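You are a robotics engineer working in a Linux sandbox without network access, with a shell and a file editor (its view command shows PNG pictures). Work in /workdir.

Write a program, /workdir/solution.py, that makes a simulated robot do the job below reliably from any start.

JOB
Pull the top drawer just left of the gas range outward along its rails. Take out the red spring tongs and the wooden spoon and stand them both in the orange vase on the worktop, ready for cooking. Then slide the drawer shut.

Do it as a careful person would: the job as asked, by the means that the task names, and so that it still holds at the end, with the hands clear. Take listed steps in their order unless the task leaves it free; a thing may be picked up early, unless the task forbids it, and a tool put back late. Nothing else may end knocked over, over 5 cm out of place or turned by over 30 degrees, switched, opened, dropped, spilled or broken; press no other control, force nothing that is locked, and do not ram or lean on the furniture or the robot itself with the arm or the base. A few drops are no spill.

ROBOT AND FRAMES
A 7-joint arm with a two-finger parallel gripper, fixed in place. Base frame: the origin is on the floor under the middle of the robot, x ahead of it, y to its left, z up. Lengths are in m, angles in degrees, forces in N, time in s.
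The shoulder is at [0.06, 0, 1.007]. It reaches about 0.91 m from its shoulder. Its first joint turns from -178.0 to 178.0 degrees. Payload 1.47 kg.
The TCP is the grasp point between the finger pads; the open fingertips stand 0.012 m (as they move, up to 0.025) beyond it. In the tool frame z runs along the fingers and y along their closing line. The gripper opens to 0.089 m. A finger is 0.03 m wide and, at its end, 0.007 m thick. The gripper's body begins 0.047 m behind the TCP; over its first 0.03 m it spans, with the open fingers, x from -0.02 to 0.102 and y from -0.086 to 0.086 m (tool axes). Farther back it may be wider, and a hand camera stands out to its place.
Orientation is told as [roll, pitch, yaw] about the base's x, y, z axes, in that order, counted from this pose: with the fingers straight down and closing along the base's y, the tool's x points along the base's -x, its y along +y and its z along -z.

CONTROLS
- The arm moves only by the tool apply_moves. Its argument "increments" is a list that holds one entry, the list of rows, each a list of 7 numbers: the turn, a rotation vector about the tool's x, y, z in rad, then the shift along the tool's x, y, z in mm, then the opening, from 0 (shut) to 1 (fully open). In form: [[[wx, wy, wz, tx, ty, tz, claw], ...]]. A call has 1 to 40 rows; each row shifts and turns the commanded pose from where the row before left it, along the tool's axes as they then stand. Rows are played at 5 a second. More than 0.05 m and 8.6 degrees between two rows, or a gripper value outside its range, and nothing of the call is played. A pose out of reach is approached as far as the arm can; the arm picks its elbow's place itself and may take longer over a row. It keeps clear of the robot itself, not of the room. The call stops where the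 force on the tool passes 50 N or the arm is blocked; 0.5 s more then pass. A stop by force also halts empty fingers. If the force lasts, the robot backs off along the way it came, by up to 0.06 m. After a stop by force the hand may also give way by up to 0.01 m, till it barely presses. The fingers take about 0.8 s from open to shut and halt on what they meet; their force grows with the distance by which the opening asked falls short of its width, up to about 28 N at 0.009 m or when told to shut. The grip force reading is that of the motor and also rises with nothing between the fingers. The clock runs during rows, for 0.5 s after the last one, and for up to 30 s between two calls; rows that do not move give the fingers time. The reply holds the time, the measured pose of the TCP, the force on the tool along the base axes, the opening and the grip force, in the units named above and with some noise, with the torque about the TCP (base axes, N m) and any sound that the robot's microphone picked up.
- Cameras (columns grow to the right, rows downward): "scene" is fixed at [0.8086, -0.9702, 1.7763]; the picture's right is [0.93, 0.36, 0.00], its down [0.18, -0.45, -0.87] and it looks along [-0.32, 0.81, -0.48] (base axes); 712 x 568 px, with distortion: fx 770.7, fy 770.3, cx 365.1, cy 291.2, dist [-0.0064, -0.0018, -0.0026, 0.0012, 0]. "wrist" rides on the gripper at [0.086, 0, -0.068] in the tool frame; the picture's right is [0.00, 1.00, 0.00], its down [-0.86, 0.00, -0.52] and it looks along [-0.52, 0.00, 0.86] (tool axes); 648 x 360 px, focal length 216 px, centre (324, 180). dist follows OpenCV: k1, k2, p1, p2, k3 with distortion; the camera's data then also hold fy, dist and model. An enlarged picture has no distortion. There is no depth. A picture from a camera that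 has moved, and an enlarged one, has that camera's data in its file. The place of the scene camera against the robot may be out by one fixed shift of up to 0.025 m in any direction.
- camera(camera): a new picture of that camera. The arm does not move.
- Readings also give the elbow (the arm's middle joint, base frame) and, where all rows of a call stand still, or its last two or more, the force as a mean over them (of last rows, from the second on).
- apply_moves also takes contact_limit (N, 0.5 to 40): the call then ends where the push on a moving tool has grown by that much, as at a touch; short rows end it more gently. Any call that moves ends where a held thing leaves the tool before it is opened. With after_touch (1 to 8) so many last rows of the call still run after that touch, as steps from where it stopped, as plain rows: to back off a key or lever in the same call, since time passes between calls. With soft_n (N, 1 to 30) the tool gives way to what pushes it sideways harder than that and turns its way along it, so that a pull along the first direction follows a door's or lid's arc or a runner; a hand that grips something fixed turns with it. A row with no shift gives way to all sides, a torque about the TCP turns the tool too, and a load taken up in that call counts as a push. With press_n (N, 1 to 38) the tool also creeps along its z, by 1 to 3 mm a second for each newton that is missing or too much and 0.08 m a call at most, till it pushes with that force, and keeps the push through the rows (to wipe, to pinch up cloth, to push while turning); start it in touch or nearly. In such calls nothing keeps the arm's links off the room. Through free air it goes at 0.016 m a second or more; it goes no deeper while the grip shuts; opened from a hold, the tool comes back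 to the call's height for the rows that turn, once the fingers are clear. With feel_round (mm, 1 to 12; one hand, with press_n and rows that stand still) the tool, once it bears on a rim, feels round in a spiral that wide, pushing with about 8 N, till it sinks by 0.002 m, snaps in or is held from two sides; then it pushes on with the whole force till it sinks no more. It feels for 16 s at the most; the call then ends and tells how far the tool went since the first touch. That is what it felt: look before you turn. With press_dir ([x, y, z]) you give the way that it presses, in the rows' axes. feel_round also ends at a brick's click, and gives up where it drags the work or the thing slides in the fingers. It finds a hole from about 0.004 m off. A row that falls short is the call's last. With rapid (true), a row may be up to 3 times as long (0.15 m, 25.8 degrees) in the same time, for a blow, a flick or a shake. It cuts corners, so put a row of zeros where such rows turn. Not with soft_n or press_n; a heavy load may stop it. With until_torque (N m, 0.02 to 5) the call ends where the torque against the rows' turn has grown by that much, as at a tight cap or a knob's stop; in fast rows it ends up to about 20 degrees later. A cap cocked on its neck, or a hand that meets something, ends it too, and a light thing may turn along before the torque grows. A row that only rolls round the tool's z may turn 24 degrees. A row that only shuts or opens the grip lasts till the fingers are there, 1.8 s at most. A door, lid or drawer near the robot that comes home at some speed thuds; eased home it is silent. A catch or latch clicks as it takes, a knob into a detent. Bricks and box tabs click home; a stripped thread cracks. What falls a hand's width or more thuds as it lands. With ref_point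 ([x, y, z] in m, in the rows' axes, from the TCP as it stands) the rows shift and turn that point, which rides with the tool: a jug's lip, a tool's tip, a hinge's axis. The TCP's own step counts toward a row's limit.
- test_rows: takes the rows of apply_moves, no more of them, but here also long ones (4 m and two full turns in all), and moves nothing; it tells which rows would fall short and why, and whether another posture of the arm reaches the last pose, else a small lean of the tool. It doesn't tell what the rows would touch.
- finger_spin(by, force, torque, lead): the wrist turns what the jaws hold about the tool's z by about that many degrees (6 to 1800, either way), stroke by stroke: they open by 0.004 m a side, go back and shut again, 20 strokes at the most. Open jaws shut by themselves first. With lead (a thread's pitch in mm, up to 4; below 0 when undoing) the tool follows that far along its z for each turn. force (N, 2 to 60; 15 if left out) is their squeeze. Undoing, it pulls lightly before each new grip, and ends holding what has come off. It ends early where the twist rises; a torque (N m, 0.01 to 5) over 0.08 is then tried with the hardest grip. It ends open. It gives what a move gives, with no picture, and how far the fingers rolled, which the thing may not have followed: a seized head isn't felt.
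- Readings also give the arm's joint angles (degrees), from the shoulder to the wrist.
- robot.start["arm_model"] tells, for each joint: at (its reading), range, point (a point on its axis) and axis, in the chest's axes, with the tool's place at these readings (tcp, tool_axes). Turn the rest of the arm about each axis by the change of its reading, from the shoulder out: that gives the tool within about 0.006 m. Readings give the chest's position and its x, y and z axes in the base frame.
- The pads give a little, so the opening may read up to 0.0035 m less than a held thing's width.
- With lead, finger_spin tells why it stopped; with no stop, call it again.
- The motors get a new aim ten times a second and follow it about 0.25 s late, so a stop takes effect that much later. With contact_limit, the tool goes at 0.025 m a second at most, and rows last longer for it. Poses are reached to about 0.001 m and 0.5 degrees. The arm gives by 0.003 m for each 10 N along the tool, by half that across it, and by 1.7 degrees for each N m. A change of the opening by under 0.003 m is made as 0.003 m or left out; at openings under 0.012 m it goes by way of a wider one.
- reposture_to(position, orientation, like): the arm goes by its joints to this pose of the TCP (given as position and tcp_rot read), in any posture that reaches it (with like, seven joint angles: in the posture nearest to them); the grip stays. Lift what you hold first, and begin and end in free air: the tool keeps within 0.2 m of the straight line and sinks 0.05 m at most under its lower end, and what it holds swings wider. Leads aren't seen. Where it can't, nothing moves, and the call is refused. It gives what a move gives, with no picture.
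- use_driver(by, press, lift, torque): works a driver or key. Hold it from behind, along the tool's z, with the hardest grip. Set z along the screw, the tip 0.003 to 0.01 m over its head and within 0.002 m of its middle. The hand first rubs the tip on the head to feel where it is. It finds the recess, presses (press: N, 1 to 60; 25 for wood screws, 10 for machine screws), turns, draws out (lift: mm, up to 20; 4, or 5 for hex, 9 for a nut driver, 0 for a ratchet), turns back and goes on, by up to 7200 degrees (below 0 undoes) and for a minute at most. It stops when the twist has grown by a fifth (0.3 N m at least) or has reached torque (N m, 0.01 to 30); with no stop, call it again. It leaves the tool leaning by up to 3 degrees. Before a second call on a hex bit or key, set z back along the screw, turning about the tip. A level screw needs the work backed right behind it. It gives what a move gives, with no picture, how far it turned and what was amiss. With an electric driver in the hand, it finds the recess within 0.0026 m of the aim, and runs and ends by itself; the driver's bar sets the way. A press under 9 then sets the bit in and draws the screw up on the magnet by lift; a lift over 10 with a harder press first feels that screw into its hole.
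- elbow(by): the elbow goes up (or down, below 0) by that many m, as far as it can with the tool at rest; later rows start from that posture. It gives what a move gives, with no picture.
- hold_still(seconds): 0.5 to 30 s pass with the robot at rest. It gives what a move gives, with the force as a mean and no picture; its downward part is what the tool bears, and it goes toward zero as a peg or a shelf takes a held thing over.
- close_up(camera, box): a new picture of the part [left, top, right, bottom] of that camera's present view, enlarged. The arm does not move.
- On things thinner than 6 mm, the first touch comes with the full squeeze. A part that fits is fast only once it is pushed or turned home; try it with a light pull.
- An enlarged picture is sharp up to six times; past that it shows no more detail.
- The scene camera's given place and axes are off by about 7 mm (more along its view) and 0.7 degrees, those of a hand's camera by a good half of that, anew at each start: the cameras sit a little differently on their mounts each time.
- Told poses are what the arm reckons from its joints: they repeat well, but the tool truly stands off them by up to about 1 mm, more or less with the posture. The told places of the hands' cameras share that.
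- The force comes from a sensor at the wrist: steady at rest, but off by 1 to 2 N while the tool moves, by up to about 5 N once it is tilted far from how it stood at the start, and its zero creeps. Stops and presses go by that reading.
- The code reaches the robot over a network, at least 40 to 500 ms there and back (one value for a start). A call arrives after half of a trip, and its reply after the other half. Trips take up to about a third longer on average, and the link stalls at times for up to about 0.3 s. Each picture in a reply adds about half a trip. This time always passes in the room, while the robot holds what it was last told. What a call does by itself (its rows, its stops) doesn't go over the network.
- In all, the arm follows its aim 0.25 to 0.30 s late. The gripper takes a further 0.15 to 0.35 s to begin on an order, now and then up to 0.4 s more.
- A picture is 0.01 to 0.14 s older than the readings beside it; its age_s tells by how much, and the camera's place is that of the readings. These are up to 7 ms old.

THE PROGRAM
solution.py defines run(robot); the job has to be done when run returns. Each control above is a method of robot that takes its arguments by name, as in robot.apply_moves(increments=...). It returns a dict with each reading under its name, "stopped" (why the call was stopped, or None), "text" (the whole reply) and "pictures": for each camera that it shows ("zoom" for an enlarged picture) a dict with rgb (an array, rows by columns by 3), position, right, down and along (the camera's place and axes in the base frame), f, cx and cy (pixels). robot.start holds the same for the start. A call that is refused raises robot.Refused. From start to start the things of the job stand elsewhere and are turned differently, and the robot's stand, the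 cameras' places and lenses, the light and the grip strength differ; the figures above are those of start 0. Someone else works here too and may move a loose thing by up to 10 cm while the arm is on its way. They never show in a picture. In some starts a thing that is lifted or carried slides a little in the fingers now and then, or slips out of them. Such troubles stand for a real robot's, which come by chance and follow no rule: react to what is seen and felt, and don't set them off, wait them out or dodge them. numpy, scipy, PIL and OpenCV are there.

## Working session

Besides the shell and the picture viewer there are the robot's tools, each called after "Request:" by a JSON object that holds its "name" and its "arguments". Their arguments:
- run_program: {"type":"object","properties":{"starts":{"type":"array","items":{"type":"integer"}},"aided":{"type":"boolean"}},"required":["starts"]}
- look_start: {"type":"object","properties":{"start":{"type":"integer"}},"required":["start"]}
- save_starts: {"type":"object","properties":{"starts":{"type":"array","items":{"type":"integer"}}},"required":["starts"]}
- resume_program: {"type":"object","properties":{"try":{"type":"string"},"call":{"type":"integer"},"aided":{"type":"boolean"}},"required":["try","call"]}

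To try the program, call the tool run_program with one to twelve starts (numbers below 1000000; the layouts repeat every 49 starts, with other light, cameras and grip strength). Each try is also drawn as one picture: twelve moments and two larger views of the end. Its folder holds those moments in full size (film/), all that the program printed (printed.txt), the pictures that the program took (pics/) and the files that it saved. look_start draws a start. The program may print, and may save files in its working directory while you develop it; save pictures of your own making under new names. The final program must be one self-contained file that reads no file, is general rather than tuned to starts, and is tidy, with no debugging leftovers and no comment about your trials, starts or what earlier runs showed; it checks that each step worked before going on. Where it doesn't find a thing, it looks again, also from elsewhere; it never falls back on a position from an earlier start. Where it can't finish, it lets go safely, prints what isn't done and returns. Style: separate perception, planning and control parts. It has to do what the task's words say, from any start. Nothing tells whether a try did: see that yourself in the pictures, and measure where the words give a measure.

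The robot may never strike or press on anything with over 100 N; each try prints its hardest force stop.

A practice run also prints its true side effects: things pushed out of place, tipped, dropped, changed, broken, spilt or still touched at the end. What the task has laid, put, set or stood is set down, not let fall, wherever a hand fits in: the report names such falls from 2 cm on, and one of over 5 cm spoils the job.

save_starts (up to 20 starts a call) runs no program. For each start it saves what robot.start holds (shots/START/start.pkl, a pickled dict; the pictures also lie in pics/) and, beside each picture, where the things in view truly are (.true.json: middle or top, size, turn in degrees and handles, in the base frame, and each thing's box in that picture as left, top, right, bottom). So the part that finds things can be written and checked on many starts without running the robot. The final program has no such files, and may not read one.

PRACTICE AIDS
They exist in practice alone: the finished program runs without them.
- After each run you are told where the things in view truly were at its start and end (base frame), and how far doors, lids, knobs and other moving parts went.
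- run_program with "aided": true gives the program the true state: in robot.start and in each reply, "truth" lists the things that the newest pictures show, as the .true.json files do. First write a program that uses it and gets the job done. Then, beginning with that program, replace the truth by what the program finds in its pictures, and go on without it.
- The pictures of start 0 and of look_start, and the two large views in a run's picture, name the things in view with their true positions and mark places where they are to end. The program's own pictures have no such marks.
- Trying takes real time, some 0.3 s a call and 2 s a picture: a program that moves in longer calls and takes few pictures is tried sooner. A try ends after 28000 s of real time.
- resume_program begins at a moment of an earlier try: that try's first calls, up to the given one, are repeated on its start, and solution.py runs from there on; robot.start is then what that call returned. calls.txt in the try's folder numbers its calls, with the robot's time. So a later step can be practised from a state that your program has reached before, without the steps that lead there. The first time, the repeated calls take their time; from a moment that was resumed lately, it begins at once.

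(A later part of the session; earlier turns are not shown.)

View /workdir/pics/m0.png

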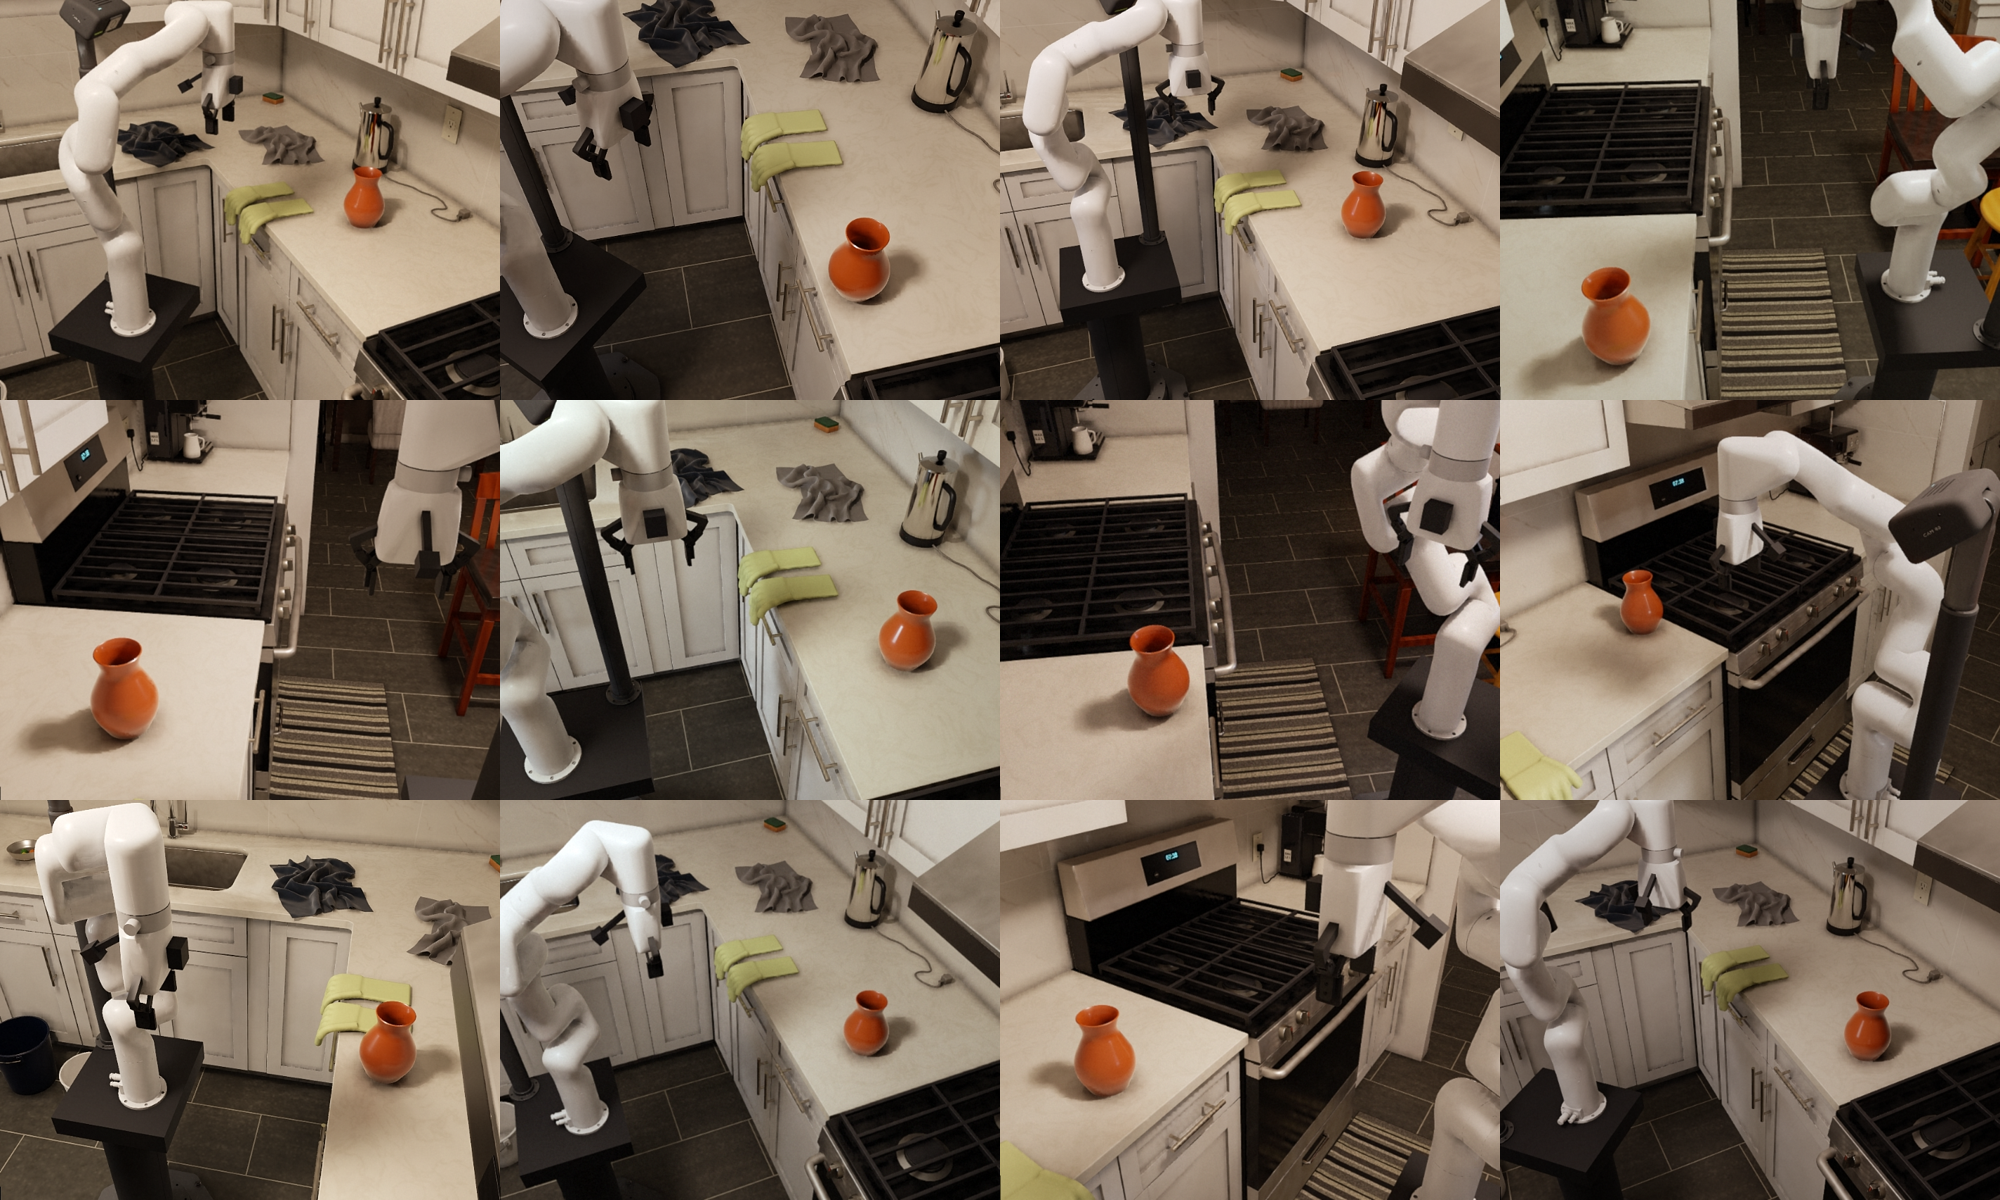

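View /workdir/pics/m1.png

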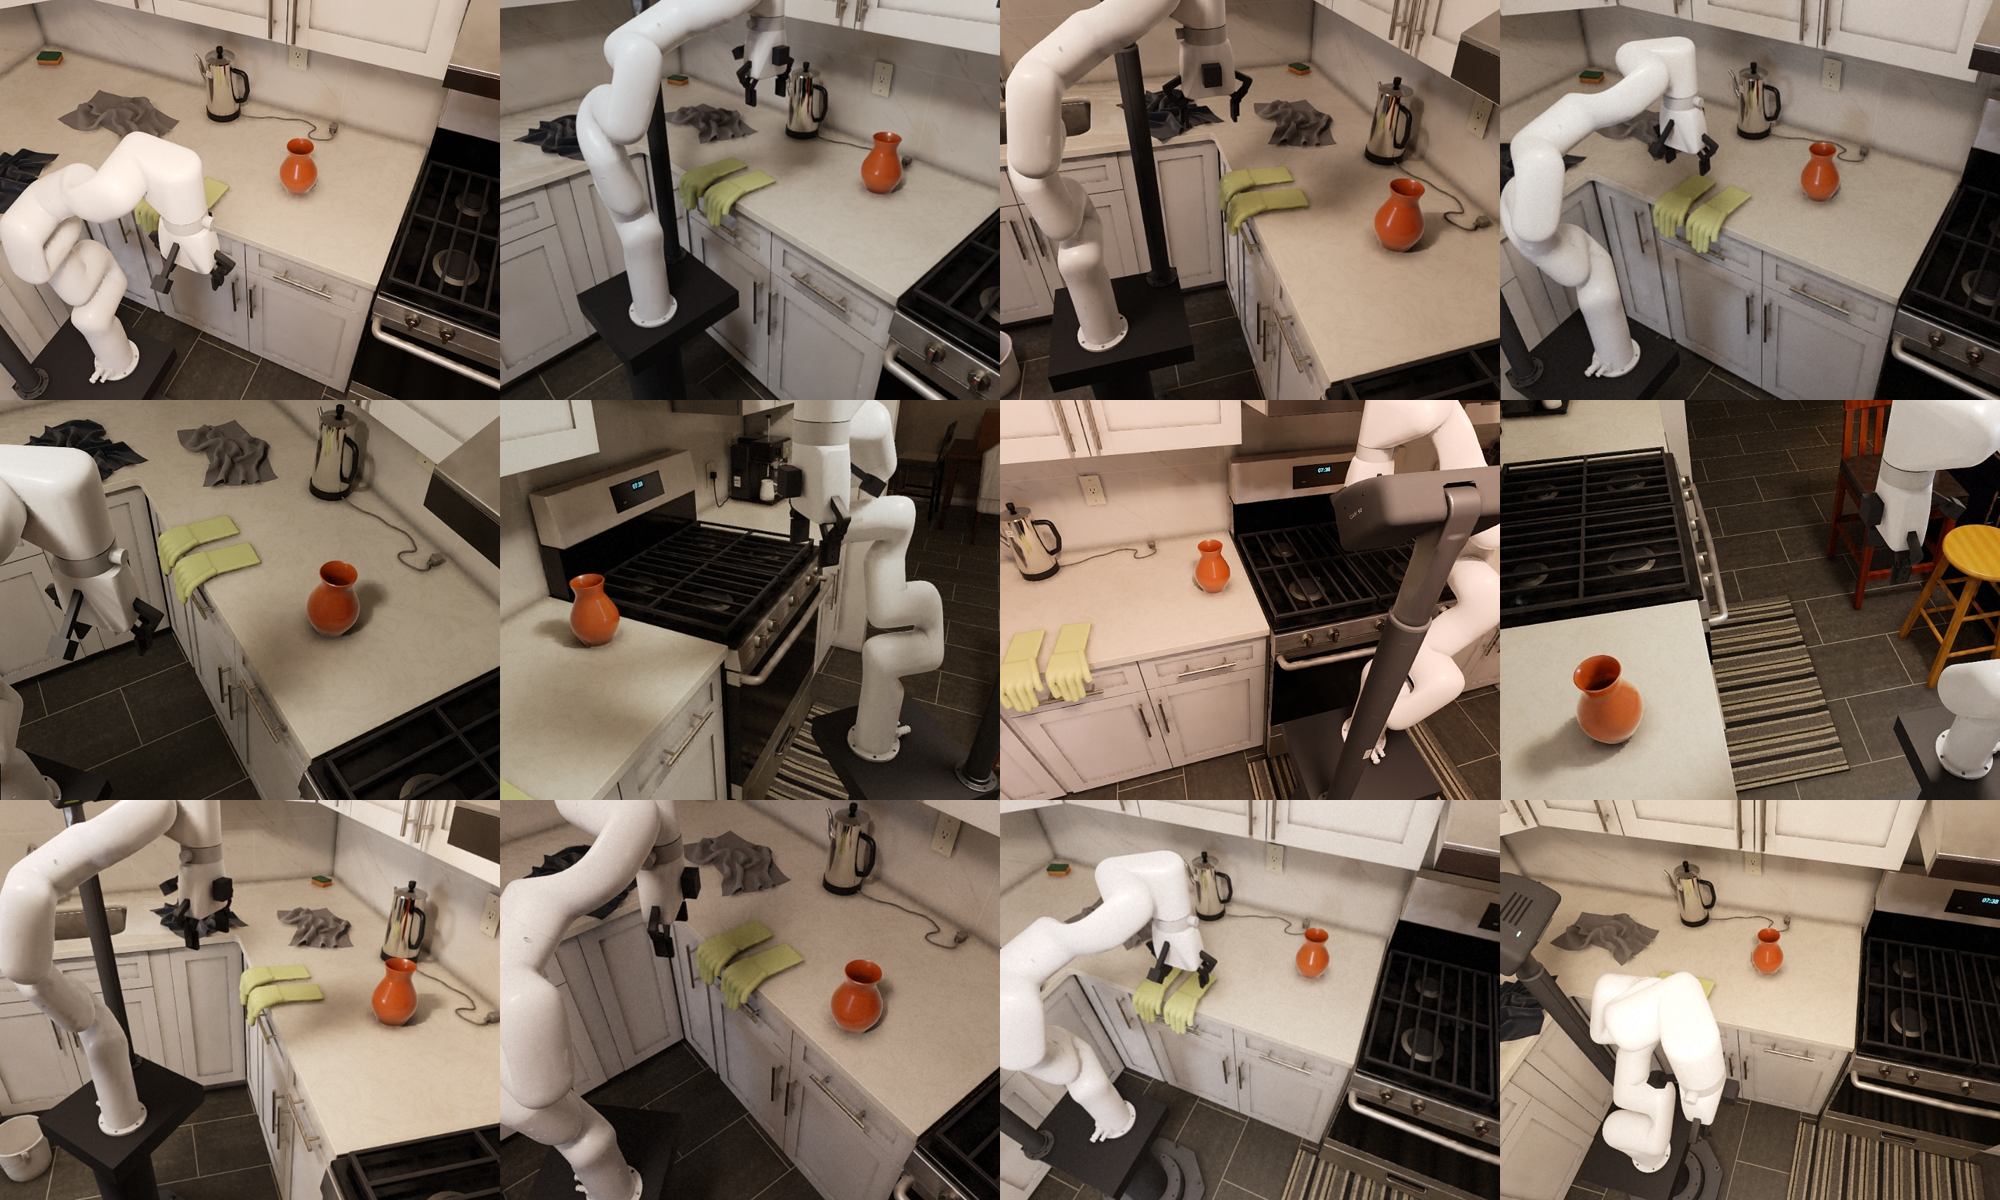

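```bash
cd /workdir; python3 -c "
from PIL import Image
W=Image.new('RGB',(3*648,4*360))
for i in range(12):
    s=i*2+1
    W.paste(Image.open(f'shots/{s}/pics/000_wrist.png'),((i%3)*648,(i//3)*360))
W.save('pics/w0.png')
import json,pickle
for s in (2,18,33):
    print(open(f'shots/{s}/pics/000_scene.true.json').read())
for s in range(49):
    d=pickle.load(open(f'shots/{s}/start.pkl','rb'))
    print(s,d['joint angles'],d['pictures']['wrist']['f'],d['pictures']['wrist']['rgb'].shape, d['pictures']['scene'].get('dist'), d['pictures']['scene'].get('model'))
"
```

```text
{"time_s": 0.0, "things": [{"name": "pan cabinet right drawer", "centre": [0.447, 0.659, 0.77], "handles": [[0.447, 0.437, 0.788]], "moves": "slides", "axis": [0.0, -1.0, 0.0], "now": 0.0, "shut_open": [0.0, 0.4], "box": [382, 375, 451, 532]}, {"name": "vase", "centre": [0.274, 0.735, 1.0], "size": [0.125, 0.125, 0.171], "yaw": -153.0, "tilt": 0, "foot_top_z": [0.914, 1.085], "box": [485, 243, 550, 339]}, {"name": "rubber glove", "centre": [0.055, 0.458, 0.905], "corners": [[0.022, 0.618, 0.916], [0.008, 0.394, 0.856], [0.113, 0.392, 0.897], [0.1, 0.611, 0.914]], "top_z": 0.937, "box": [319, 270, 429, 334]}]}
{"time_s": 0.0, "things": [{"name": "pan cabinet right drawer", "centre": [0.609, 0.403, 0.77], "handles": [[0.387, 0.403, 0.788]], "moves": "slides", "axis": [-1.0, 0.0, 0.0], "now": 0.0, "shut_open": [0.0, 0.4], "box": [196, 334, 378, 411]}, {"name": "vase", "centre": [0.658, 0.324, 1.0], "size": [0.125, 0.125, 0.171], "yaw": -154.0, "tilt": 0, "foot_top_z": [0.914, 1.085], "box": [277, 198, 328, 274]}, {"name": "extra large burner cap", "centre": [0.55, 0.003, 0.931], "size": [0.09, 0.09, 0.005], "yaw": -90.0, "tilt": 0, "foot_top_z": [0.929, 0.934], "box": [419, 253, 455, 276]}, {"name": "left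 rear burner knob", "centre": [0.355, -0.022, 0.866], "handles": [[0.346, -0.022, 0.867]], "moves": "turns", "axis": [0.99, 0.0, -0.15], "pivot": [0.367, -0.022, 0.864], "now": 0.0, "shut_open": [0.0, 180.0], "box": [465, 324, 483, 345]}, {"name": "left front burner knob", "centre": [0.355, 0.071, 0.866], "handles": [[0.346, 0.071, 0.867]], "moves": "turns", "axis": [0.99, 0.0, -0.15], "pivot": [0.367, 0.071, 0.864], "now": 0.0, "shut_open": [0.0, 180.0], "box": [428, 331, 446, 353]}]}
{"time_s": 0.0, "things": [{"name": "pan cabinet right drawer", "centre": [0.709, 0.303, 0.77], "handles": [[0.487, 0.303, 0.788]], "moves": "slides", "axis": [-1.0, 0.0, 0.0], "now": 0.0, "shut_open": [0.0, 0.4], "box": [139, 357, 319, 546]}, {"name": "vase", "centre": [0.806, 0.192, 1.0], "size": [0.125, 0.125, 0.171], "yaw": 148.0, "tilt": 0, "foot_top_z": [0.914, 1.085], "box": [147, 224, 211, 317]}, {"name": "left front burner knob", "centre": [0.455, -0.029, 0.866], "handles": [[0.446, -0.029, 0.867]], "moves": "turns", "axis": [0.99, 0.0, -0.15], "pivot": [0.467, -0.029, 0.864], "now": 0.0, "shut_open": [0.0, 180.0], "box": [368, 325, 388, 346]}]}
0 [50.3, -19.1, -6.7, 75.1, -2.7, 124.0, -137.5] 216.0 (360, 648, 3) [-0.0064 -0.0018 -0.0026  0.0012  0.    ] radial
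1 [64.5, -27.7, -19.0, 86.9, -9.9, 119.1, -137.4] 216.0 (360, 648, 3) [-0.0064 -0.0018 -0.0026  0.0012  0.    ] radial
2 [76.3, -19.2, 0.2, 82.8, 0.1, 116.4, -103.4] 216.0 (360, 648, 3) [-0.0064 -0.0018 -0.0026  0.0012  0.    ] radial
3 [-85.7, -41.0, 32.1, 85.3, 26.2, 127.9, 136.4] 216.0 (360, 648, 3) [-0.0064 -0.0018 -0.0026  0.0012  0.    ] radial
4 [94.0, -15.9, 0.3, 80.0, 0.2, 116.0, -85.6] 216.0 (360, 648, 3) [-0.0064 -0.0018 -0.0026  0.0012  0.    ] radial
5 [84.2, -17.8, 0.6, 81.5, 0.2, 116.3, -95.2] 216.0 (360, 648, 3) [-0.0064 -0.0018 -0.0026  0.0012  0.    ] radial
6 [88.6, -37.9, -34.4, 72.2, -30.1, 136.2, -142.6] 216.0 (360, 648, 3) [-0.0064 -0.0018 -0.0026  0.0012  0.    ] radial
7 [81.9, -23.9, -38.7, 78.9, -16.9, 119.1, -142.8] 216.0 (360, 648, 3) [-0.0064 -0.0018 -0.0026  0.0012  0.    ] radial
8 [-46.8, -16.0, -4.5, 79.9, -1.4, 116.0, 128.3] 216.0 (360, 648, 3) [-0.0064 -0.0018 -0.0026  0.0012  0.    ] radial
9 [-39.0, -15.7, 7.4, 66.5, 2.6, 129.1, 149.8] 216.0 (360, 648, 3) [-0.0064 -0.0018 -0.0026  0.0012  0.    ] radial
10 [57.6, -14.4, -0.8, 67.8, -0.3, 126.4, -123.2] 216.0 (360, 648, 3) [-0.0064 -0.0018 -0.0026  0.0012  0.    ] radial
11 [-66.8, -13.3, -0.4, 67.5, -0.1, 125.8, 112.8] 216.0 (360, 648, 3) [-0.0064 -0.0018 -0.0026  0.0012  0.    ] radial
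12 [-78.0, -10.8, -4.9, 65.7, -1.1, 125.0, 96.6] 216.0 (360, 648, 3) [-0.0064 -0.0018 -0.0026  0.0012  0.    ] radial
13 [75.7, -11.8, 0.3, 76.0, 0.0, 115.7, -104.0] 216.0 (360, 648, 3) [-0.0064 -0.0018 -0.0026  0.0012  0.    ] radial
14 [87.5, -11.8, -1.1, 68.3, -0.4, 123.5, -93.8] 216.0 (360, 648, 3) [-0.0064 -0.0018 -0.0026  0.0012  0.    ] radial
15 [-38.2, -25.5, 6.7, 87.3, 3.3, 118.0, 149.5] 216.0 (360, 648, 3) [-0.0064 -0.0018 -0.0026  0.0012  0.    ] radial
16 [-66.4, -16.1, -0.6, 73.7, -0.2, 122.5, 112.9] 216.0 (360, 648, 3) [-0.0064 -0.0018 -0.0026  0.0012  0.    ] radial
17 [82.6, -23.6, -33.3, 66.9, -17.1, 131.8, -140.1] 216.0 (360, 648, 3) [-0.0064 -0.0018 -0.0026  0.0012  0.    ] radial
18 [83.1, -36.6, -33.7, 76.1, -26.6, 132.4, -143.8] 216.0 (360, 648, 3) [-0.0064 -0.0018 -0.0026  0.0012  0.    ] radial
19 [-94.4, -36.5, 31.1, 85.8, 22.0, 124.5, 124.4] 216.0 (360, 648, 3) [-0.0064 -0.0018 -0.0026  0.0012  0.    ] radial
20 [63.9, -27.2, -17.8, 86.8, -9.2, 118.8, -136.6] 216.0 (360, 648, 3) [-0.0064 -0.0018 -0.0026  0.0012  0.    ] radial
21 [58.0, -15.2, -0.4, 69.7, -0.2, 125.4, -122.7] 216.0 (360, 648, 3) [-0.0064 -0.0018 -0.0026  0.0012  0.    ] radial
22 [-31.6, -16.6, -8.5, 80.4, -2.7, 116.1, 139.1] 216.0 (360, 648, 3) [-0.0064 -0.0018 -0.0026  0.0012  0.    ] radial
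23 [-88.6, -46.7, 32.1, 83.8, 32.2, 133.3, 138.1] 216.0 (360, 648, 3) [-0.0064 -0.0018 -0.0026  0.0012  0.    ] radial
24 [39.6, -7.2, 0.2, 65.7, -0.2, 121.5, -140.1] 216.0 (360, 648, 3) [-0.0064 -0.0018 -0.0026  0.0012  0.    ] radial
25 [65.9, -27.9, -19.6, 86.9, -10.4, 119.3, -136.7] 216.0 (360, 648, 3) [-0.0064 -0.0018 -0.0026  0.0012  0.    ] radial
26 [56.3, -17.9, -10.9, 71.7, -4.2, 125.9, -137.1] 216.0 (360, 648, 3) [-0.0064 -0.0018 -0.0026  0.0012  0.    ] radial
27 [64.7, -27.6, -19.0, 86.9, -9.9, 119.1, -137.1] 216.0 (360, 648, 3) [-0.0064 -0.0018 -0.0026  0.0012  0.    ] radial
28 [61.8, -18.8, -18.6, 81.1, -6.6, 116.6, -138.8] 216.0 (360, 648, 3) [-0.0064 -0.0018 -0.0026  0.0012  0.    ] radial
29 [72.8, -31.4, -25.5, 86.8, -15.2, 121.1, -137.3] 216.0 (360, 648, 3) [-0.0064 -0.0018 -0.0026  0.0012  0.    ] radial
30 [85.5, -39.7, -33.8, 75.3, -30.2, 135.1, -144.2] 216.0 (360, 648, 3) [-0.0064 -0.0018 -0.0026  0.0012  0.    ] radial
31 [72.9, -34.4, -28.6, 86.5, -18.8, 123.0, -141.9] 216.0 (360, 648, 3) [-0.0064 -0.0018 -0.0026  0.0012  0.    ] radial
32 [-38.5, -24.5, 1.7, 86.9, 0.8, 117.7, 143.5] 216.0 (360, 648, 3) [-0.0064 -0.0018 -0.0026  0.0012  0.    ] radial
33 [-86.2, -47.1, 32.1, 83.7, 32.7, 133.8, 140.7] 216.0 (360, 648, 3) [-0.0064 -0.0018 -0.0026  0.0012  0.    ] radial
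34 [58.0, -17.7, -15.9, 80.6, -5.3, 116.4, -139.6] 216.0 (360, 648, 3) [-0.0064 -0.0018 -0.0026  0.0012  0.    ] radial
35 [146.4, 3.5, -35.3, 59.8, 2.3, 117.3, -67.8] 216.0 (360, 648, 3) [-0.0064 -0.0018 -0.0026  0.0012  0.    ] radial
36 [89.8, -38.5, -33.7, 76.3, -28.5, 133.5, -138.3] 216.0 (360, 648, 3) [-0.0064 -0.0018 -0.0026  0.0012  0.    ] radial
37 [87.8, -17.1, 0.2, 81.0, 0.1, 116.1, -92.0] 216.0 (360, 648, 3) [-0.0064 -0.0018 -0.0026  0.0012  0.    ] radial
38 [82.2, -37.3, -30.8, 86.0, -22.3, 125.0, -136.5] 216.0 (360, 648, 3) [-0.0064 -0.0018 -0.0026  0.0012  0.    ] radial
39 [56.8, -16.8, -15.0, 80.0, -4.8, 116.2, -139.8] 216.0 (360, 648, 3) [-0.0064 -0.0018 -0.0026  0.0012  0.    ] radial
40 [64.4, -13.8, 0.4, 68.1, 0.1, 125.6, -115.1] 216.0 (360, 648, 3) [-0.0064 -0.0018 -0.0026  0.0012  0.    ] radial
41 [69.4, -14.3, 1.3, 70.4, 0.3, 123.8, -109.2] 216.0 (360, 648, 3) [-0.0064 -0.0018 -0.0026  0.0012  0.    ] radial
42 [-104.9, -45.0, 32.6, 84.2, 30.6, 131.6, 120.8] 216.0 (360, 648, 3) [-0.0064 -0.0018 -0.0026  0.0012  0.    ] radial
43 [103.5, 0.5, 1.2, 62.7, 0.0, 116.7, -75.4] 216.0 (360, 648, 3) [-0.0064 -0.0018 -0.0026  0.0012  0.    ] radial
44 [56.9, -9.2, 0.4, 73.5, 0.1, 115.7, -122.6] 216.0 (360, 648, 3) [-0.0064 -0.0018 -0.0026  0.0012  0.    ] radial
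45 [-50.4, -22.9, -0.7, 85.6, -0.3, 117.0, 128.8] 216.0 (360, 648, 3) [-0.0064 -0.0018 -0.0026  0.0012  0.    ] radial
46 [67.9, -20.6, 0.1, 83.9, 0.1, 116.7, -111.8] 216.0 (360, 648, 3) [-0.0064 -0.0018 -0.0026  0.0012  0.    ] radial
47 [-41.9, -22.5, 13.9, 78.1, 6.4, 123.6, 154.5] 216.0 (360, 648, 3) [-0.0064 -0.0018 -0.0026  0.0012  0.    ] radial
48 [72.8, -31.6, -25.7, 86.8, -15.5, 121.2, -137.7] 216.0 (360, 648, 3) [-0.0064 -0.0018 -0.0026  0.0012  0.    ] radial
```

View /workdir/pics/w0.png

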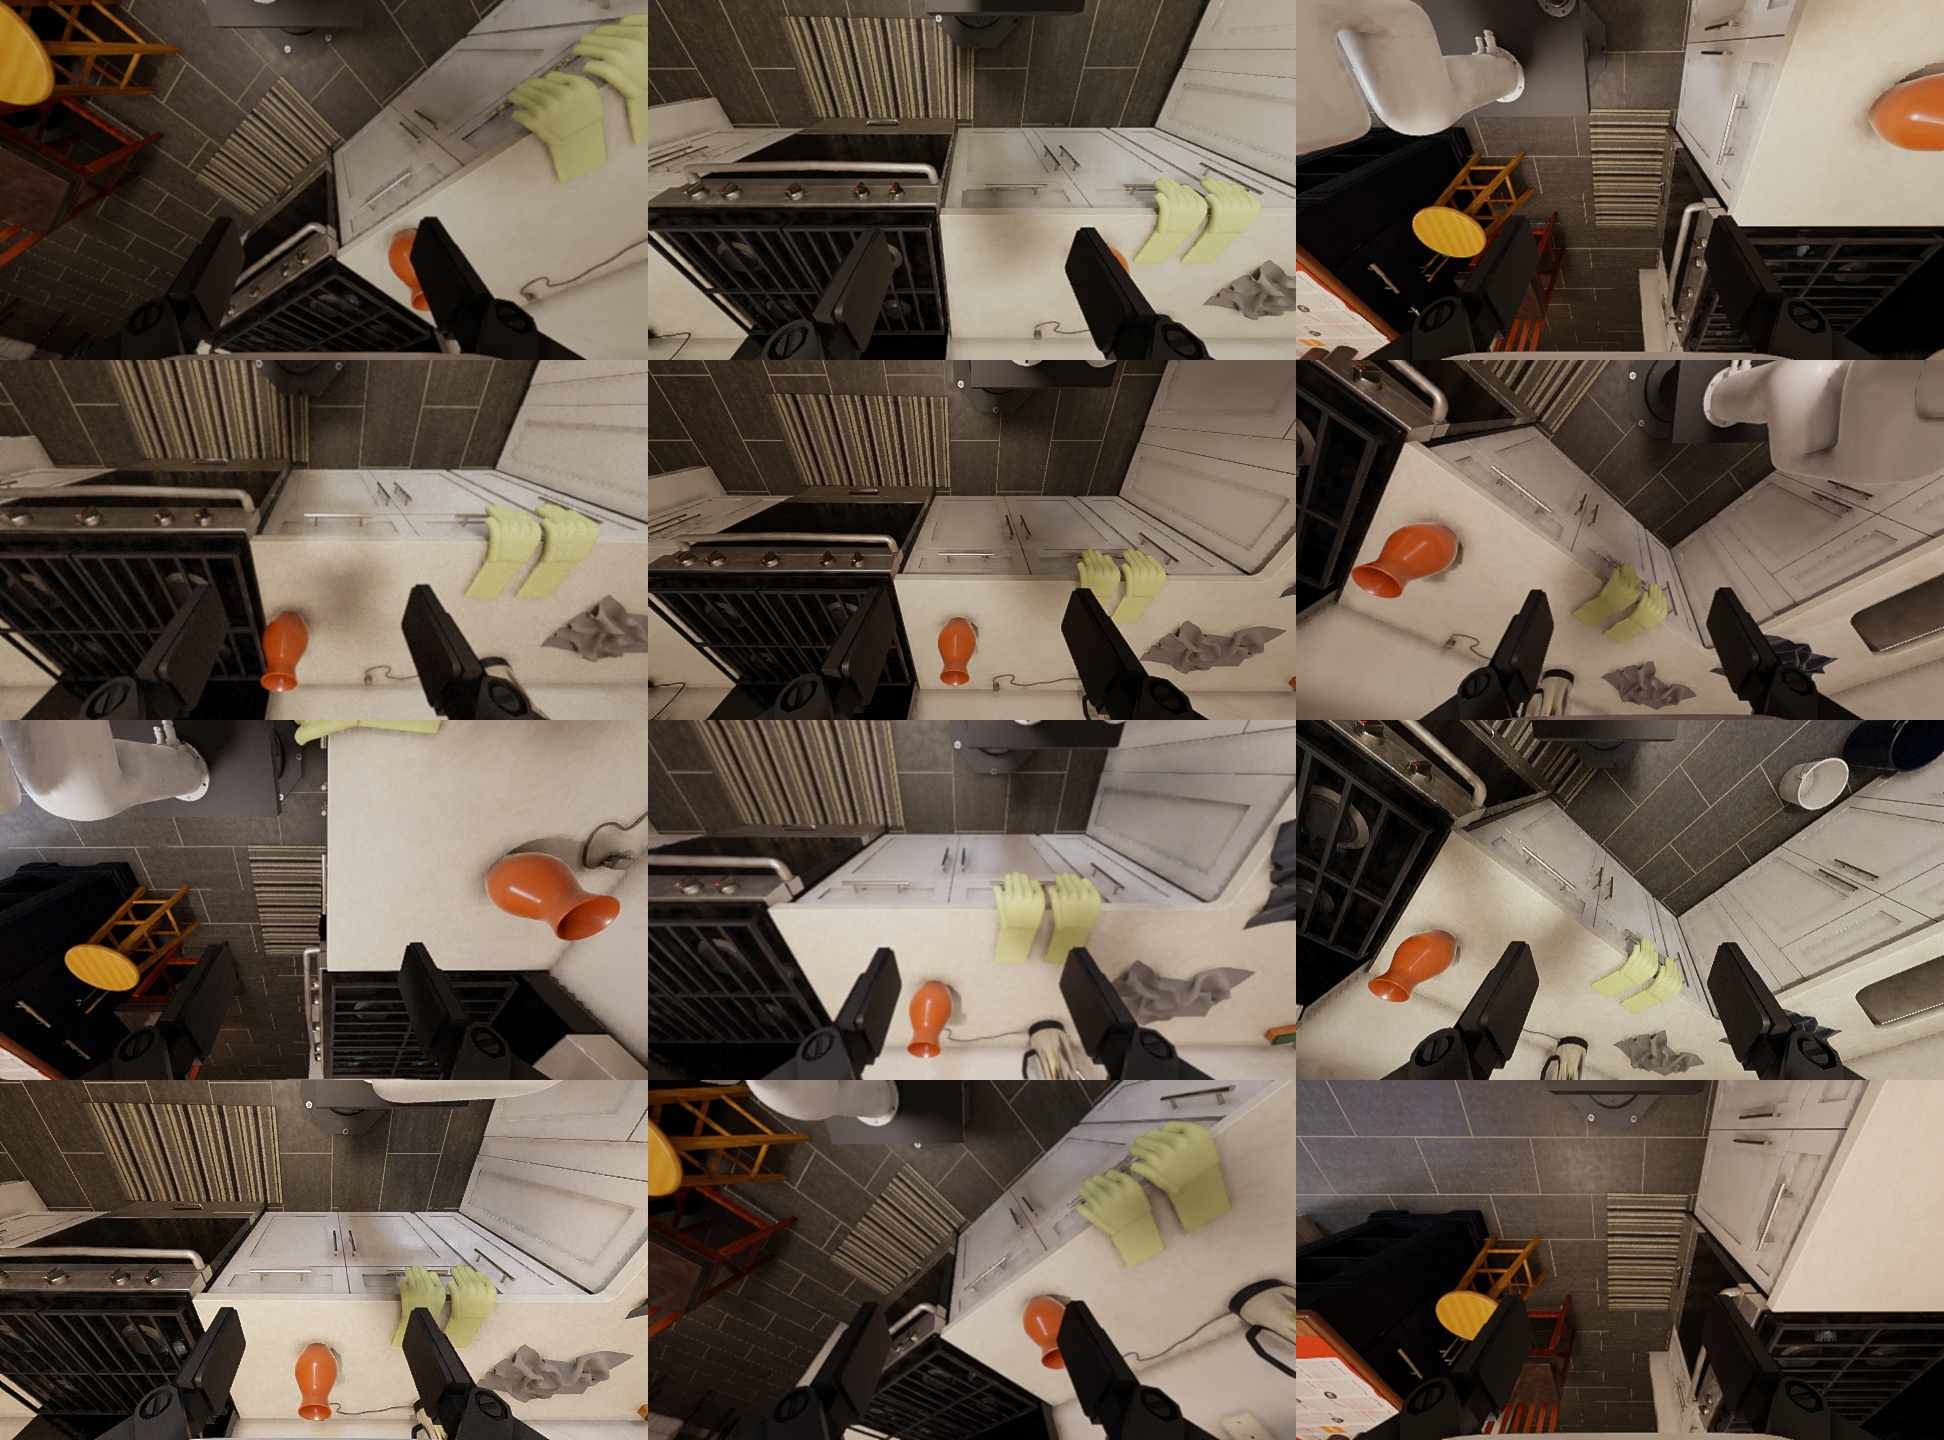

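```bash
cd /workdir; cat > layouts.py <<'E'
import pickle,json,numpy as np
def layout(s):
    th={}
    for c in ('scene','wrist'):
        for t in json.load(open(f'/workdir/shots/{s}/pics/000_{c}.true.json'))['things']: th[t['name']]=t
    dr=th['pan cabinet right drawer']
    H=np.array(dr['handles'][0]); u=-np.array(dr['axis']); u/=np.linalg.norm(u); v=np.cross([0,0,1],u)
    return H,u,v,np.array(th['vase']['centre']),th
def start(s): return pickle.load(open(f'/workdir/shots/{s}/start.pkl','rb'))
if __name__=='__main__':
  for s in range(49):
    H,u,v,V,th=layout(s)
    k=lambda p:np.round([(p-H)@u,(p-H)@v],3)
    print(s,'yaw',round(np.degrees(np.arctan2(u[1],u[0]))),'base',k(np.zeros(3)),'shoulder',k(np.array([.06,0,0])),'vase',k(V),'dist',round(np.hypot(V[0]-.06,V[1]),2),'cam',k(start(s)['pictures']['scene']['position']))
E
python3 layouts.py
```

```text
0 yaw 45 base [-0.487  0.296] shoulder [-0.445  0.254] vase [0.291 0.231] dist 0.74 cam [-0.601 -0.962]
1 yaw 45 base [-0.637  0.196] shoulder [-0.595  0.153] vase [ 0.083 -0.024] dist 0.7 cam [-0.295 -0.618]
2 yaw 90 base [-0.437  0.447] shoulder [-0.437  0.387] vase [0.298 0.173] dist 0.77 cam [-0.386 -0.962]
3 yaw 0 base [-0.587 -0.103] shoulder [-0.527 -0.103] vase [0.132 0.202] dist 0.73 cam [-0.089  0.883]
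4 yaw 90 base [-0.537  0.247] shoulder [-0.537  0.187] vase [0.238 0.164] dist 0.78 cam [-0.054  0.876]
5 yaw 90 base [-0.587  0.197] shoulder [-0.587  0.137] vase [0.241 0.094] dist 0.83 cam [-0.29 -0.64]
6 yaw -45 base [-0.587 -0.103] shoulder [-0.544 -0.061] vase [ 0.101 -0.045] dist 0.65 cam [-0.015  0.753]
7 yaw 0 base [-0.537 -0.153] shoulder [-0.477 -0.153] vase [ 0.282 -0.144] dist 0.76 cam [-0.799  0.74 ]
8 yaw 0 base [-0.537  0.197] shoulder [-0.477  0.197] vase [0.119 0.231] dist 0.6 cam [ 0.009 -0.672]
9 yaw 0 base [-0.637  0.147] shoulder [-0.577  0.147] vase [ 0.211 -0.027] dist 0.81 cam [-0.458 -0.911]
10 yaw 0 base [-0.587 -0.103] shoulder [-0.527 -0.103] vase [0.149 0.111] dist 0.71 cam [-0.612  0.69 ]
11 yaw -45 base [-0.587  0.197] shoulder [-0.544  0.239] vase [ 0.185 -0.074] dist 0.79 cam [-0.581 -0.966]
12 yaw 0 base [-0.487  0.397] shoulder [-0.427  0.397] vase [0.28  0.136] dist 0.75 cam [-0.867 -0.257]
13 yaw 90 base [-0.337  0.346] shoulder [-0.337  0.286] vase [0.393 0.095] dist 0.75 cam [-0.727 -0.514]
14 yaw 90 base [-0.437  0.246] shoulder [-0.437  0.186] vase [0.339 0.128] dist 0.78 cam [-0.287 -0.708]
15 yaw 0 base [-0.487  0.397] shoulder [-0.427  0.397] vase [0.304 0.16 ] dist 0.77 cam [-0.962 -0.388]
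16 yaw -45 base [-0.588 -0.004] shoulder [-0.545  0.039] vase [0.232 0.071] dist 0.78 cam [-0.299 -0.565]
17 yaw -45 base [-0.437 -0.253] shoulder [-0.395 -0.211] vase [ 0.344 -0.099] dist 0.75 cam [-0.445  0.645]
18 yaw 0 base [-0.387 -0.403] shoulder [-0.327 -0.403] vase [ 0.271 -0.079] dist 0.68 cam [-0.759  0.065]
19 yaw 0 base [-0.587  0.247] shoulder [-0.527  0.247] vase [0.218 0.114] dist 0.76 cam [0.07  0.727]
20 yaw 45 base [-0.486  0.197] shoulder [-0.444  0.154] vase [0.333 0.206] dist 0.78 cam [-0.275 -0.753]
21 yaw 45 base [-0.587  0.197] shoulder [-0.544  0.154] vase [0.128 0.095] dist 0.68 cam [-0.536 -0.397]
22 yaw 0 base [-0.437  0.447] shoulder [-0.377  0.447] vase [0.349 0.028] dist 0.84 cam [-0.611 -0.133]
23 yaw 90 base [-0.437  0.447] shoulder [-0.437  0.387] vase [0.309 0.156] dist 0.78 cam [-0.594 -0.006]
24 yaw 90 base [-0.487  0.296] shoulder [-0.487  0.236] vase [0.356 0.101] dist 0.85 cam [-0.185 -0.678]
25 yaw 45 base [-0.537  0.146] shoulder [-0.494  0.104] vase [0.107 0.055] dist 0.6 cam [-0.244 -0.599]
26 yaw 45 base [-0.487 -0.104] shoulder [-0.445 -0.146] vase [0.337 0.041] dist 0.8 cam [-0.562  0.48 ]
27 yaw 90 base [-0.437  0.447] shoulder [-0.437  0.387] vase [0.29  0.177] dist 0.76 cam [-0.421 -0.756]
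28 yaw 45 base [-0.587  0.246] shoulder [-0.544  0.204] vase [ 0.18  -0.082] dist 0.78 cam [-0.786 -0.682]
29 yaw 90 base [-0.537  0.347] shoulder [-0.537  0.287] vase [ 0.097 -0.095] dist 0.74 cam [-0.796 -0.54 ]
30 yaw 0 base [-0.587  0.147] shoulder [-0.527  0.147] vase [0.254 0.236] dist 0.79 cam [-0.705 -0.865]
31 yaw 0 base [-0.437  0.347] shoulder [-0.377  0.347] vase [0.382 0.123] dist 0.79 cam [-1.111 -0.23 ]
32 yaw 0 base [-0.637 -0.053] shoulder [-0.577 -0.053] vase [0.088 0.183] dist 0.71 cam [-0.003  0.653]
33 yaw 0 base [-0.487 -0.303] shoulder [-0.427 -0.303] vase [ 0.319 -0.111] dist 0.77 cam [-0.599  0.513]
34 yaw 45 base [-0.537 -0.153] shoulder [-0.494 -0.196] vase [ 0.296 -0.107] dist 0.79 cam [-0.11   0.845]
35 yaw 90 base [-0.587  0.197] shoulder [-0.587  0.137] vase [0.119 0.115] dist 0.71 cam [-0.921 -0.466]
36 yaw 45 base [-0.587  0.246] shoulder [-0.544  0.204] vase [ 0.194 -0.071] dist 0.79 cam [-0.251  0.562]
37 yaw 0 base [-0.387 -0.403] shoulder [-0.327 -0.403] vase [ 0.302 -0.087] dist 0.7 cam [-0.552  0.404]
38 yaw 0 base [-0.537 -0.353] shoulder [-0.477 -0.353] vase [ 0.331 -0.082] dist 0.85 cam [-0.519  0.255]
39 yaw 45 base [-0.637  0.046] shoulder [-0.595  0.004] vase [0.061 0.095] dist 0.66 cam [-0.158  0.598]
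40 yaw 45 base [-0.636  0.197] shoulder [-0.594  0.154] vase [0.107 0.225] dist 0.71 cam [-0.638 -0.365]
41 yaw 45 base [-0.487 -0.104] shoulder [-0.445 -0.146] vase [ 0.327 -0.018] dist 0.78 cam [-0.323  0.736]
42 yaw -45 base [-0.437 -0.354] shoulder [-0.395 -0.311] vase [ 0.35  -0.045] dist 0.79 cam [-0.646  0.827]
43 yaw 45 base [-0.537 -0.254] shoulder [-0.494 -0.296] vase [ 0.28  -0.069] dist 0.81 cam [0.007 0.665]
44 yaw 90 base [-0.387  0.296] shoulder [-0.387  0.236] vase [0.354 0.111] dist 0.75 cam [-0.505 -0.566]
45 yaw 0 base [-0.537  0.047] shoulder [-0.477  0.047] vase [0.371 0.039] dist 0.85 cam [-0.456 -1.155]
46 yaw 45 base [-0.537  0.146] shoulder [-0.494  0.104] vase [0.093 0.008] dist 0.6 cam [-0.225  0.838]
47 yaw 0 base [-0.587  0.197] shoulder [-0.527  0.197] vase [ 0.068 -0.144] dist 0.69 cam [-0.757 -0.39 ]
48 yaw 0 base [-0.587  0.197] shoulder [-0.527  0.197] vase [0.095 0.034] dist 0.64 cam [0.125 0.779]
```

```bash
mkdir -p /workdir/dev; cd /workdir; cat > dev/base.py <<'E'
import numpy as np, cv2, pickle, time
from scipy.spatial.transform import Rotation as Rot
R0=np.diag([-1.,1.,-1.])
Z=np.array([0,0,1.])
def unit(a): a=np.asarray(a,float); return a/np.linalg.norm(a)
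def rot_of(rpy): return Rot.from_euler('xyz',rpy,degrees=True).as_matrix()@R0
def rpy_of(R): return Rot.from_matrix(R@R0.T).as_euler('xyz',degrees=True)
def rv(v): return Rot.from_rotvec(v).as_matrix()
def frame(z,x):
    z=unit(z); x=unit(np.asarray(x,float)-z*(z@x)); return np.column_stack([x,np.cross(z,x),z])
class Bot:
    def __init__(s,robot):
        s.r=robot; s.log=[]; s.take(robot.start); s.grip=1.0 if s.last['grip_width']>0.085 else 0.0
    def take(s,rep,tag=''):
        s.last=rep; s.p=np.array(rep['position']); s.R=rot_of(rep['tcp_rot']); s.q=np.array(rep['joint angles'])
        s.log.append((tag,{k:v for k,v in rep.items()}))
        if tag: print(tag,'t',rep['t'],rep['position'],rep['tcp_rot'],'F',rep['force'],'w',rep['grip_width'],rep['grasp_force'],'q',rep['joint angles'],'STOP '+str(rep['stopped']) if rep['stopped'] else '', list(rep.get('pictures',{}) or []))
        return rep
    def rows(s,poses,step=0.04,astep=7,grip=None):
        p,R=s.p,s.R; out=[]
        g=s.grip if grip is None else grip
        for P,Q in poses:
            w=Rot.from_matrix(R.T@Q).as_rotvec()
            n=int(max(1,np.ceil(np.linalg.norm(P-p)/step),np.ceil(np.degrees(np.linalg.norm(w))/astep)))
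            d=(P-p)/n
            for i in range(n):
                out.append([*(w/n),*(R.T@d*1000),g]); R=R@rv(w/n)
            p=P;R=Q
        return [[float(x) for x in r] for r in out]
    def go(s,poses,tag='go',step=0.04,astep=7,grip=None,**kw):
        if grip is not None: s.grip=grip
        rows=s.rows(poses,step,astep)
        for i in range(0,len(rows),40):
            rep=s.take(s.r.apply_moves(increments=[rows[i:i+40]],**kw),tag)
            if rep['stopped']: break
        return rep
    def jaw(s,g,n=1):
        s.grip=g
        return s.take(s.r.apply_moves(increments=[[[0,0,0,0,0,0,g]]*n]),'jaw')
    def cam(s,c='wrist'):
        rep=s.r.camera(camera=c); s.log.append(('cam',rep)); return rep
    def save(s):
        pickle.dump(s.log,open('log.pkl','wb'))
E
cat > dev/p1.py <<'E'
def run(robot):
    b=Bot(robot)
    print(robot.start.keys()); T=robot.start['truth']; print(T)
    if isinstance(T,dict): T=T.get('things',T)
    dr=[t for t in T if 'drawer' in t['name']][0]
    H=np.array(dr['handles'][0]); u=-unit(dr['axis']); v=np.cross(Z,u)
    try:
        R=frame(-Z,-u)
        r=b.go([(H-0.12*u+0.3*Z,R)]); print(r['text']); print(r.keys())
        b.cam()
        R=frame(-Z+0.5*u,-u)
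        r=b.go([(H-0.1*u+0.1*Z,R)])
        b.cam()
        r=robot.close_up(camera='wrist',box=[216,90,432,210]); print(r['text']); print({k:v for k,v in r['pictures']['zoom'].items() if k!='rgb'},r['pictures']['zoom']['rgb'].shape)
        r=robot.test_rows(increments=[[[0,0,0,0,0,50,1],[0,0,1.5,0,0,0,1],[0,0,0,0,0,900,1]]]); print(r)
        R=frame(-Z+1.0*u,-v)
        r=b.go([(H-0.1*u+0.1*Z,R)])
        b.cam(); b.cam('scene')
    finally: b.save()
E
cat dev/base.py dev/p1.py > solution.py
```

```text
(no output)
```

Request:
{"name": "run_program", "arguments": {"starts": [0], "aided": true}}

```text
start 0: the program ran to its end; ended at 9 s after 9 calls; force stops 0; side effects: none; picture: runs/004_start0/film.png
truly, at the start (base frame, m): pan cabinet right drawer middle [0.711, 0.292, 0.77], slid to 0.0 (shut 0.0, open 0.4); vase middle [0.597, 0.504, 1.0], turned -133.0 degrees
truly, at the end (base frame, m): pan cabinet right drawer middle [0.711, 0.292, 0.77], slid to 0.0 (shut 0.0, open 0.4); vase middle [0.597, 0.504, 1.0], turned -133.0 degrees; left front burner knob middle [0.767, -0.123, 0.866], turned to 0.0 degrees (shut 0.0, open 180.0); rubber glove middle [0.292, 0.427, 0.905]
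truly, parts that move: pan cabinet right drawer slides from 0 (shut) to 400 (open) mm: 0 at the start, 0 to 0 on the way, 0 at the end; left front burner knob turns from 0 (shut) to 180 (open) degrees: 0 at the start, 0 to 0 on the way, 0 at the end; left rear burner knob turns from 0 (shut) to 180 (open) degrees: 0 at the start, 0 to 0 on the way, 0 at the end
'foot_top_z': [0.914, 1.085]}]
go t 3.3 [0.4687, 0.0505, 1.0885] [0.1, 0.1, 44.9] F [-0.2, 0.1, 0.1] w 0.0888 0.1 q [107.8, -57.8, -57.7, 105.9, -48.2, 106.9, -175.3]  []
t: 3.3
position: [0.4687, 0.0505, 1.0885]
tcp_rot: [0.1, 0.1, 44.9]
force: [-0.2, 0.1, 0.1]
torque: [0.0, -0.02, 0.0]
grip_width: 0.0888
grasp_force: 0.1
joint angles: [107.8, -57.8, -57.7, 105.9, -48.2, 106.9, -175.3]
elbow: [0.1729, -0.208, 1.1871]
joints allow a turn about the tool's z of: [360.0, -10.0]
chest position: [0.0, 0.0001, 1.007]
chest axes: [[1.0, 0.0, 0.0], [0.0, 1.0, 0.0], [0.0, 0.0, 1.0]]
dict_keys(['stopped', 'text', 't', 'position', 'tcp_rot', 'force', 'torque', 'grip_width', 'grasp_force', 'joint angles', 'elbow', "joints allow a turn about the tool's z of", 'chest position', 'chest axes', 'truth', 'pictures'])
go t 6.2 [0.4843, 0.0637, 0.8872] [-0.1, -26.6, 45.1] F [0.1, 0.0, 0.1] w 0.0888 0.0 q [88.5, -91.0, -77.5, 144.1, -84.3, 71.8, -171.5]  []
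3.00 times; it has an f, cx and cy of its own
{'position': array([ 0.4077, -0.0126,  0.9092]), 'right': array([-0.7085,  0.7057, -0.0012]), 'down': array([0.3759, 0.3787, 0.8457]), 'along': array([ 0.5973,  0.5988, -0.5336]), 'f': 648.0, 'cx': 324.0, 'cy': 270.0, 'age_s': 0.08} (360, 648, 3)
{'stopped': None, 'text': 'would fall short: row 3 (row 3: joint 1, 2 at its end (1 is at the shoulder); short by 0.405 m and 0.0 degrees; no clear posture reaches the last pose from here)', 'would fall short': 'row 3 (row 3: joint 1, 2 at its end (1 is at the shoulder); short by 0.405 m and 0.0 degrees; no clear posture reaches the last pose from here)', 'truth': [{'name': 'pan cabinet right drawer', 'centre': [0.711, 0.292, 0.77], 'handles': [[0.554, 0.135, 0.788]], 'moves': 'slides', 'axis': [-0.71, -0.71, 0.0], 'now': 0.0, 'shut_open': [0.0, 0.4]}, {'name': 'vase', 'centre': [0.597, 0.504, 1.0], 'size': [0.125, 0.125, 0.171], 'yaw': -133.0, 'tilt': 0, 'foot_top_z': [0.914, 1.085]}, {'name': 'left front burner knob', 'centre': [0.767, -0.123, 0.866], 'handles': [[0.76, -0.129, 0.867]], 'moves': 'turns', 'axis': [0.7, 0.7, -0.15], 'pivot': [0.775, -0.114, 0.864], 'now': 0.0, 'shut_open': [0.0, 180.0]}, {'name': 'rubber glove', 'centre': [0.292, 0.427, 0.905], 'corners': [[0.382, 0.563, 0.916], [0.213, 0.414, 0.856], [0.286, 0.338, 0.897], [0.432, 0.503, 0.914]], 'top_z': 0.937}], 'pictures': {}}
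go t 8.2 [0.4841, 0.062, 0.8857] [-3.3, -27.0, 50.1] F [0.1, -0.1, 0.0] w 0.0888 0.0 q [91.0, -104.9, -74.9, 145.0, -91.7, 84.1, -175.4]  []
```

```bash
cd /workdir; ls -R runs/004_start0 | head -50; cat runs/004_start0/calls.txt
```

```text
runs/004_start0:
calls.txt
film
film.png
log.pkl
pics
printed.txt
solution.py

runs/004_start0/film:
00_0s.png
01_0s.png
02_6s.png
03_6s.png
04_6s.png
05_6s.png
06_9s.png
07_9s.png
08_9s.png
09_9s.png
10_9s.png
11_9s.png

runs/004_start0/pics:
000_scene.json
000_scene.png
000_wrist.json
000_wrist.png
002_wrist.json
002_wrist.png
005_wrist.json
005_wrist.png
006_zoom.json
006_zoom.png
009_wrist.json
009_wrist.png
010_scene.json
010_scene.png
1 3.3 s apply_moves
2 3.4 s camera
3 6.2 s apply_moves
4 6.4 s camera
5 6.7 s close_up
6 6.9 s test_rows
7 8.2 s apply_moves
8 8.4 s camera
9 8.6 s camera
```

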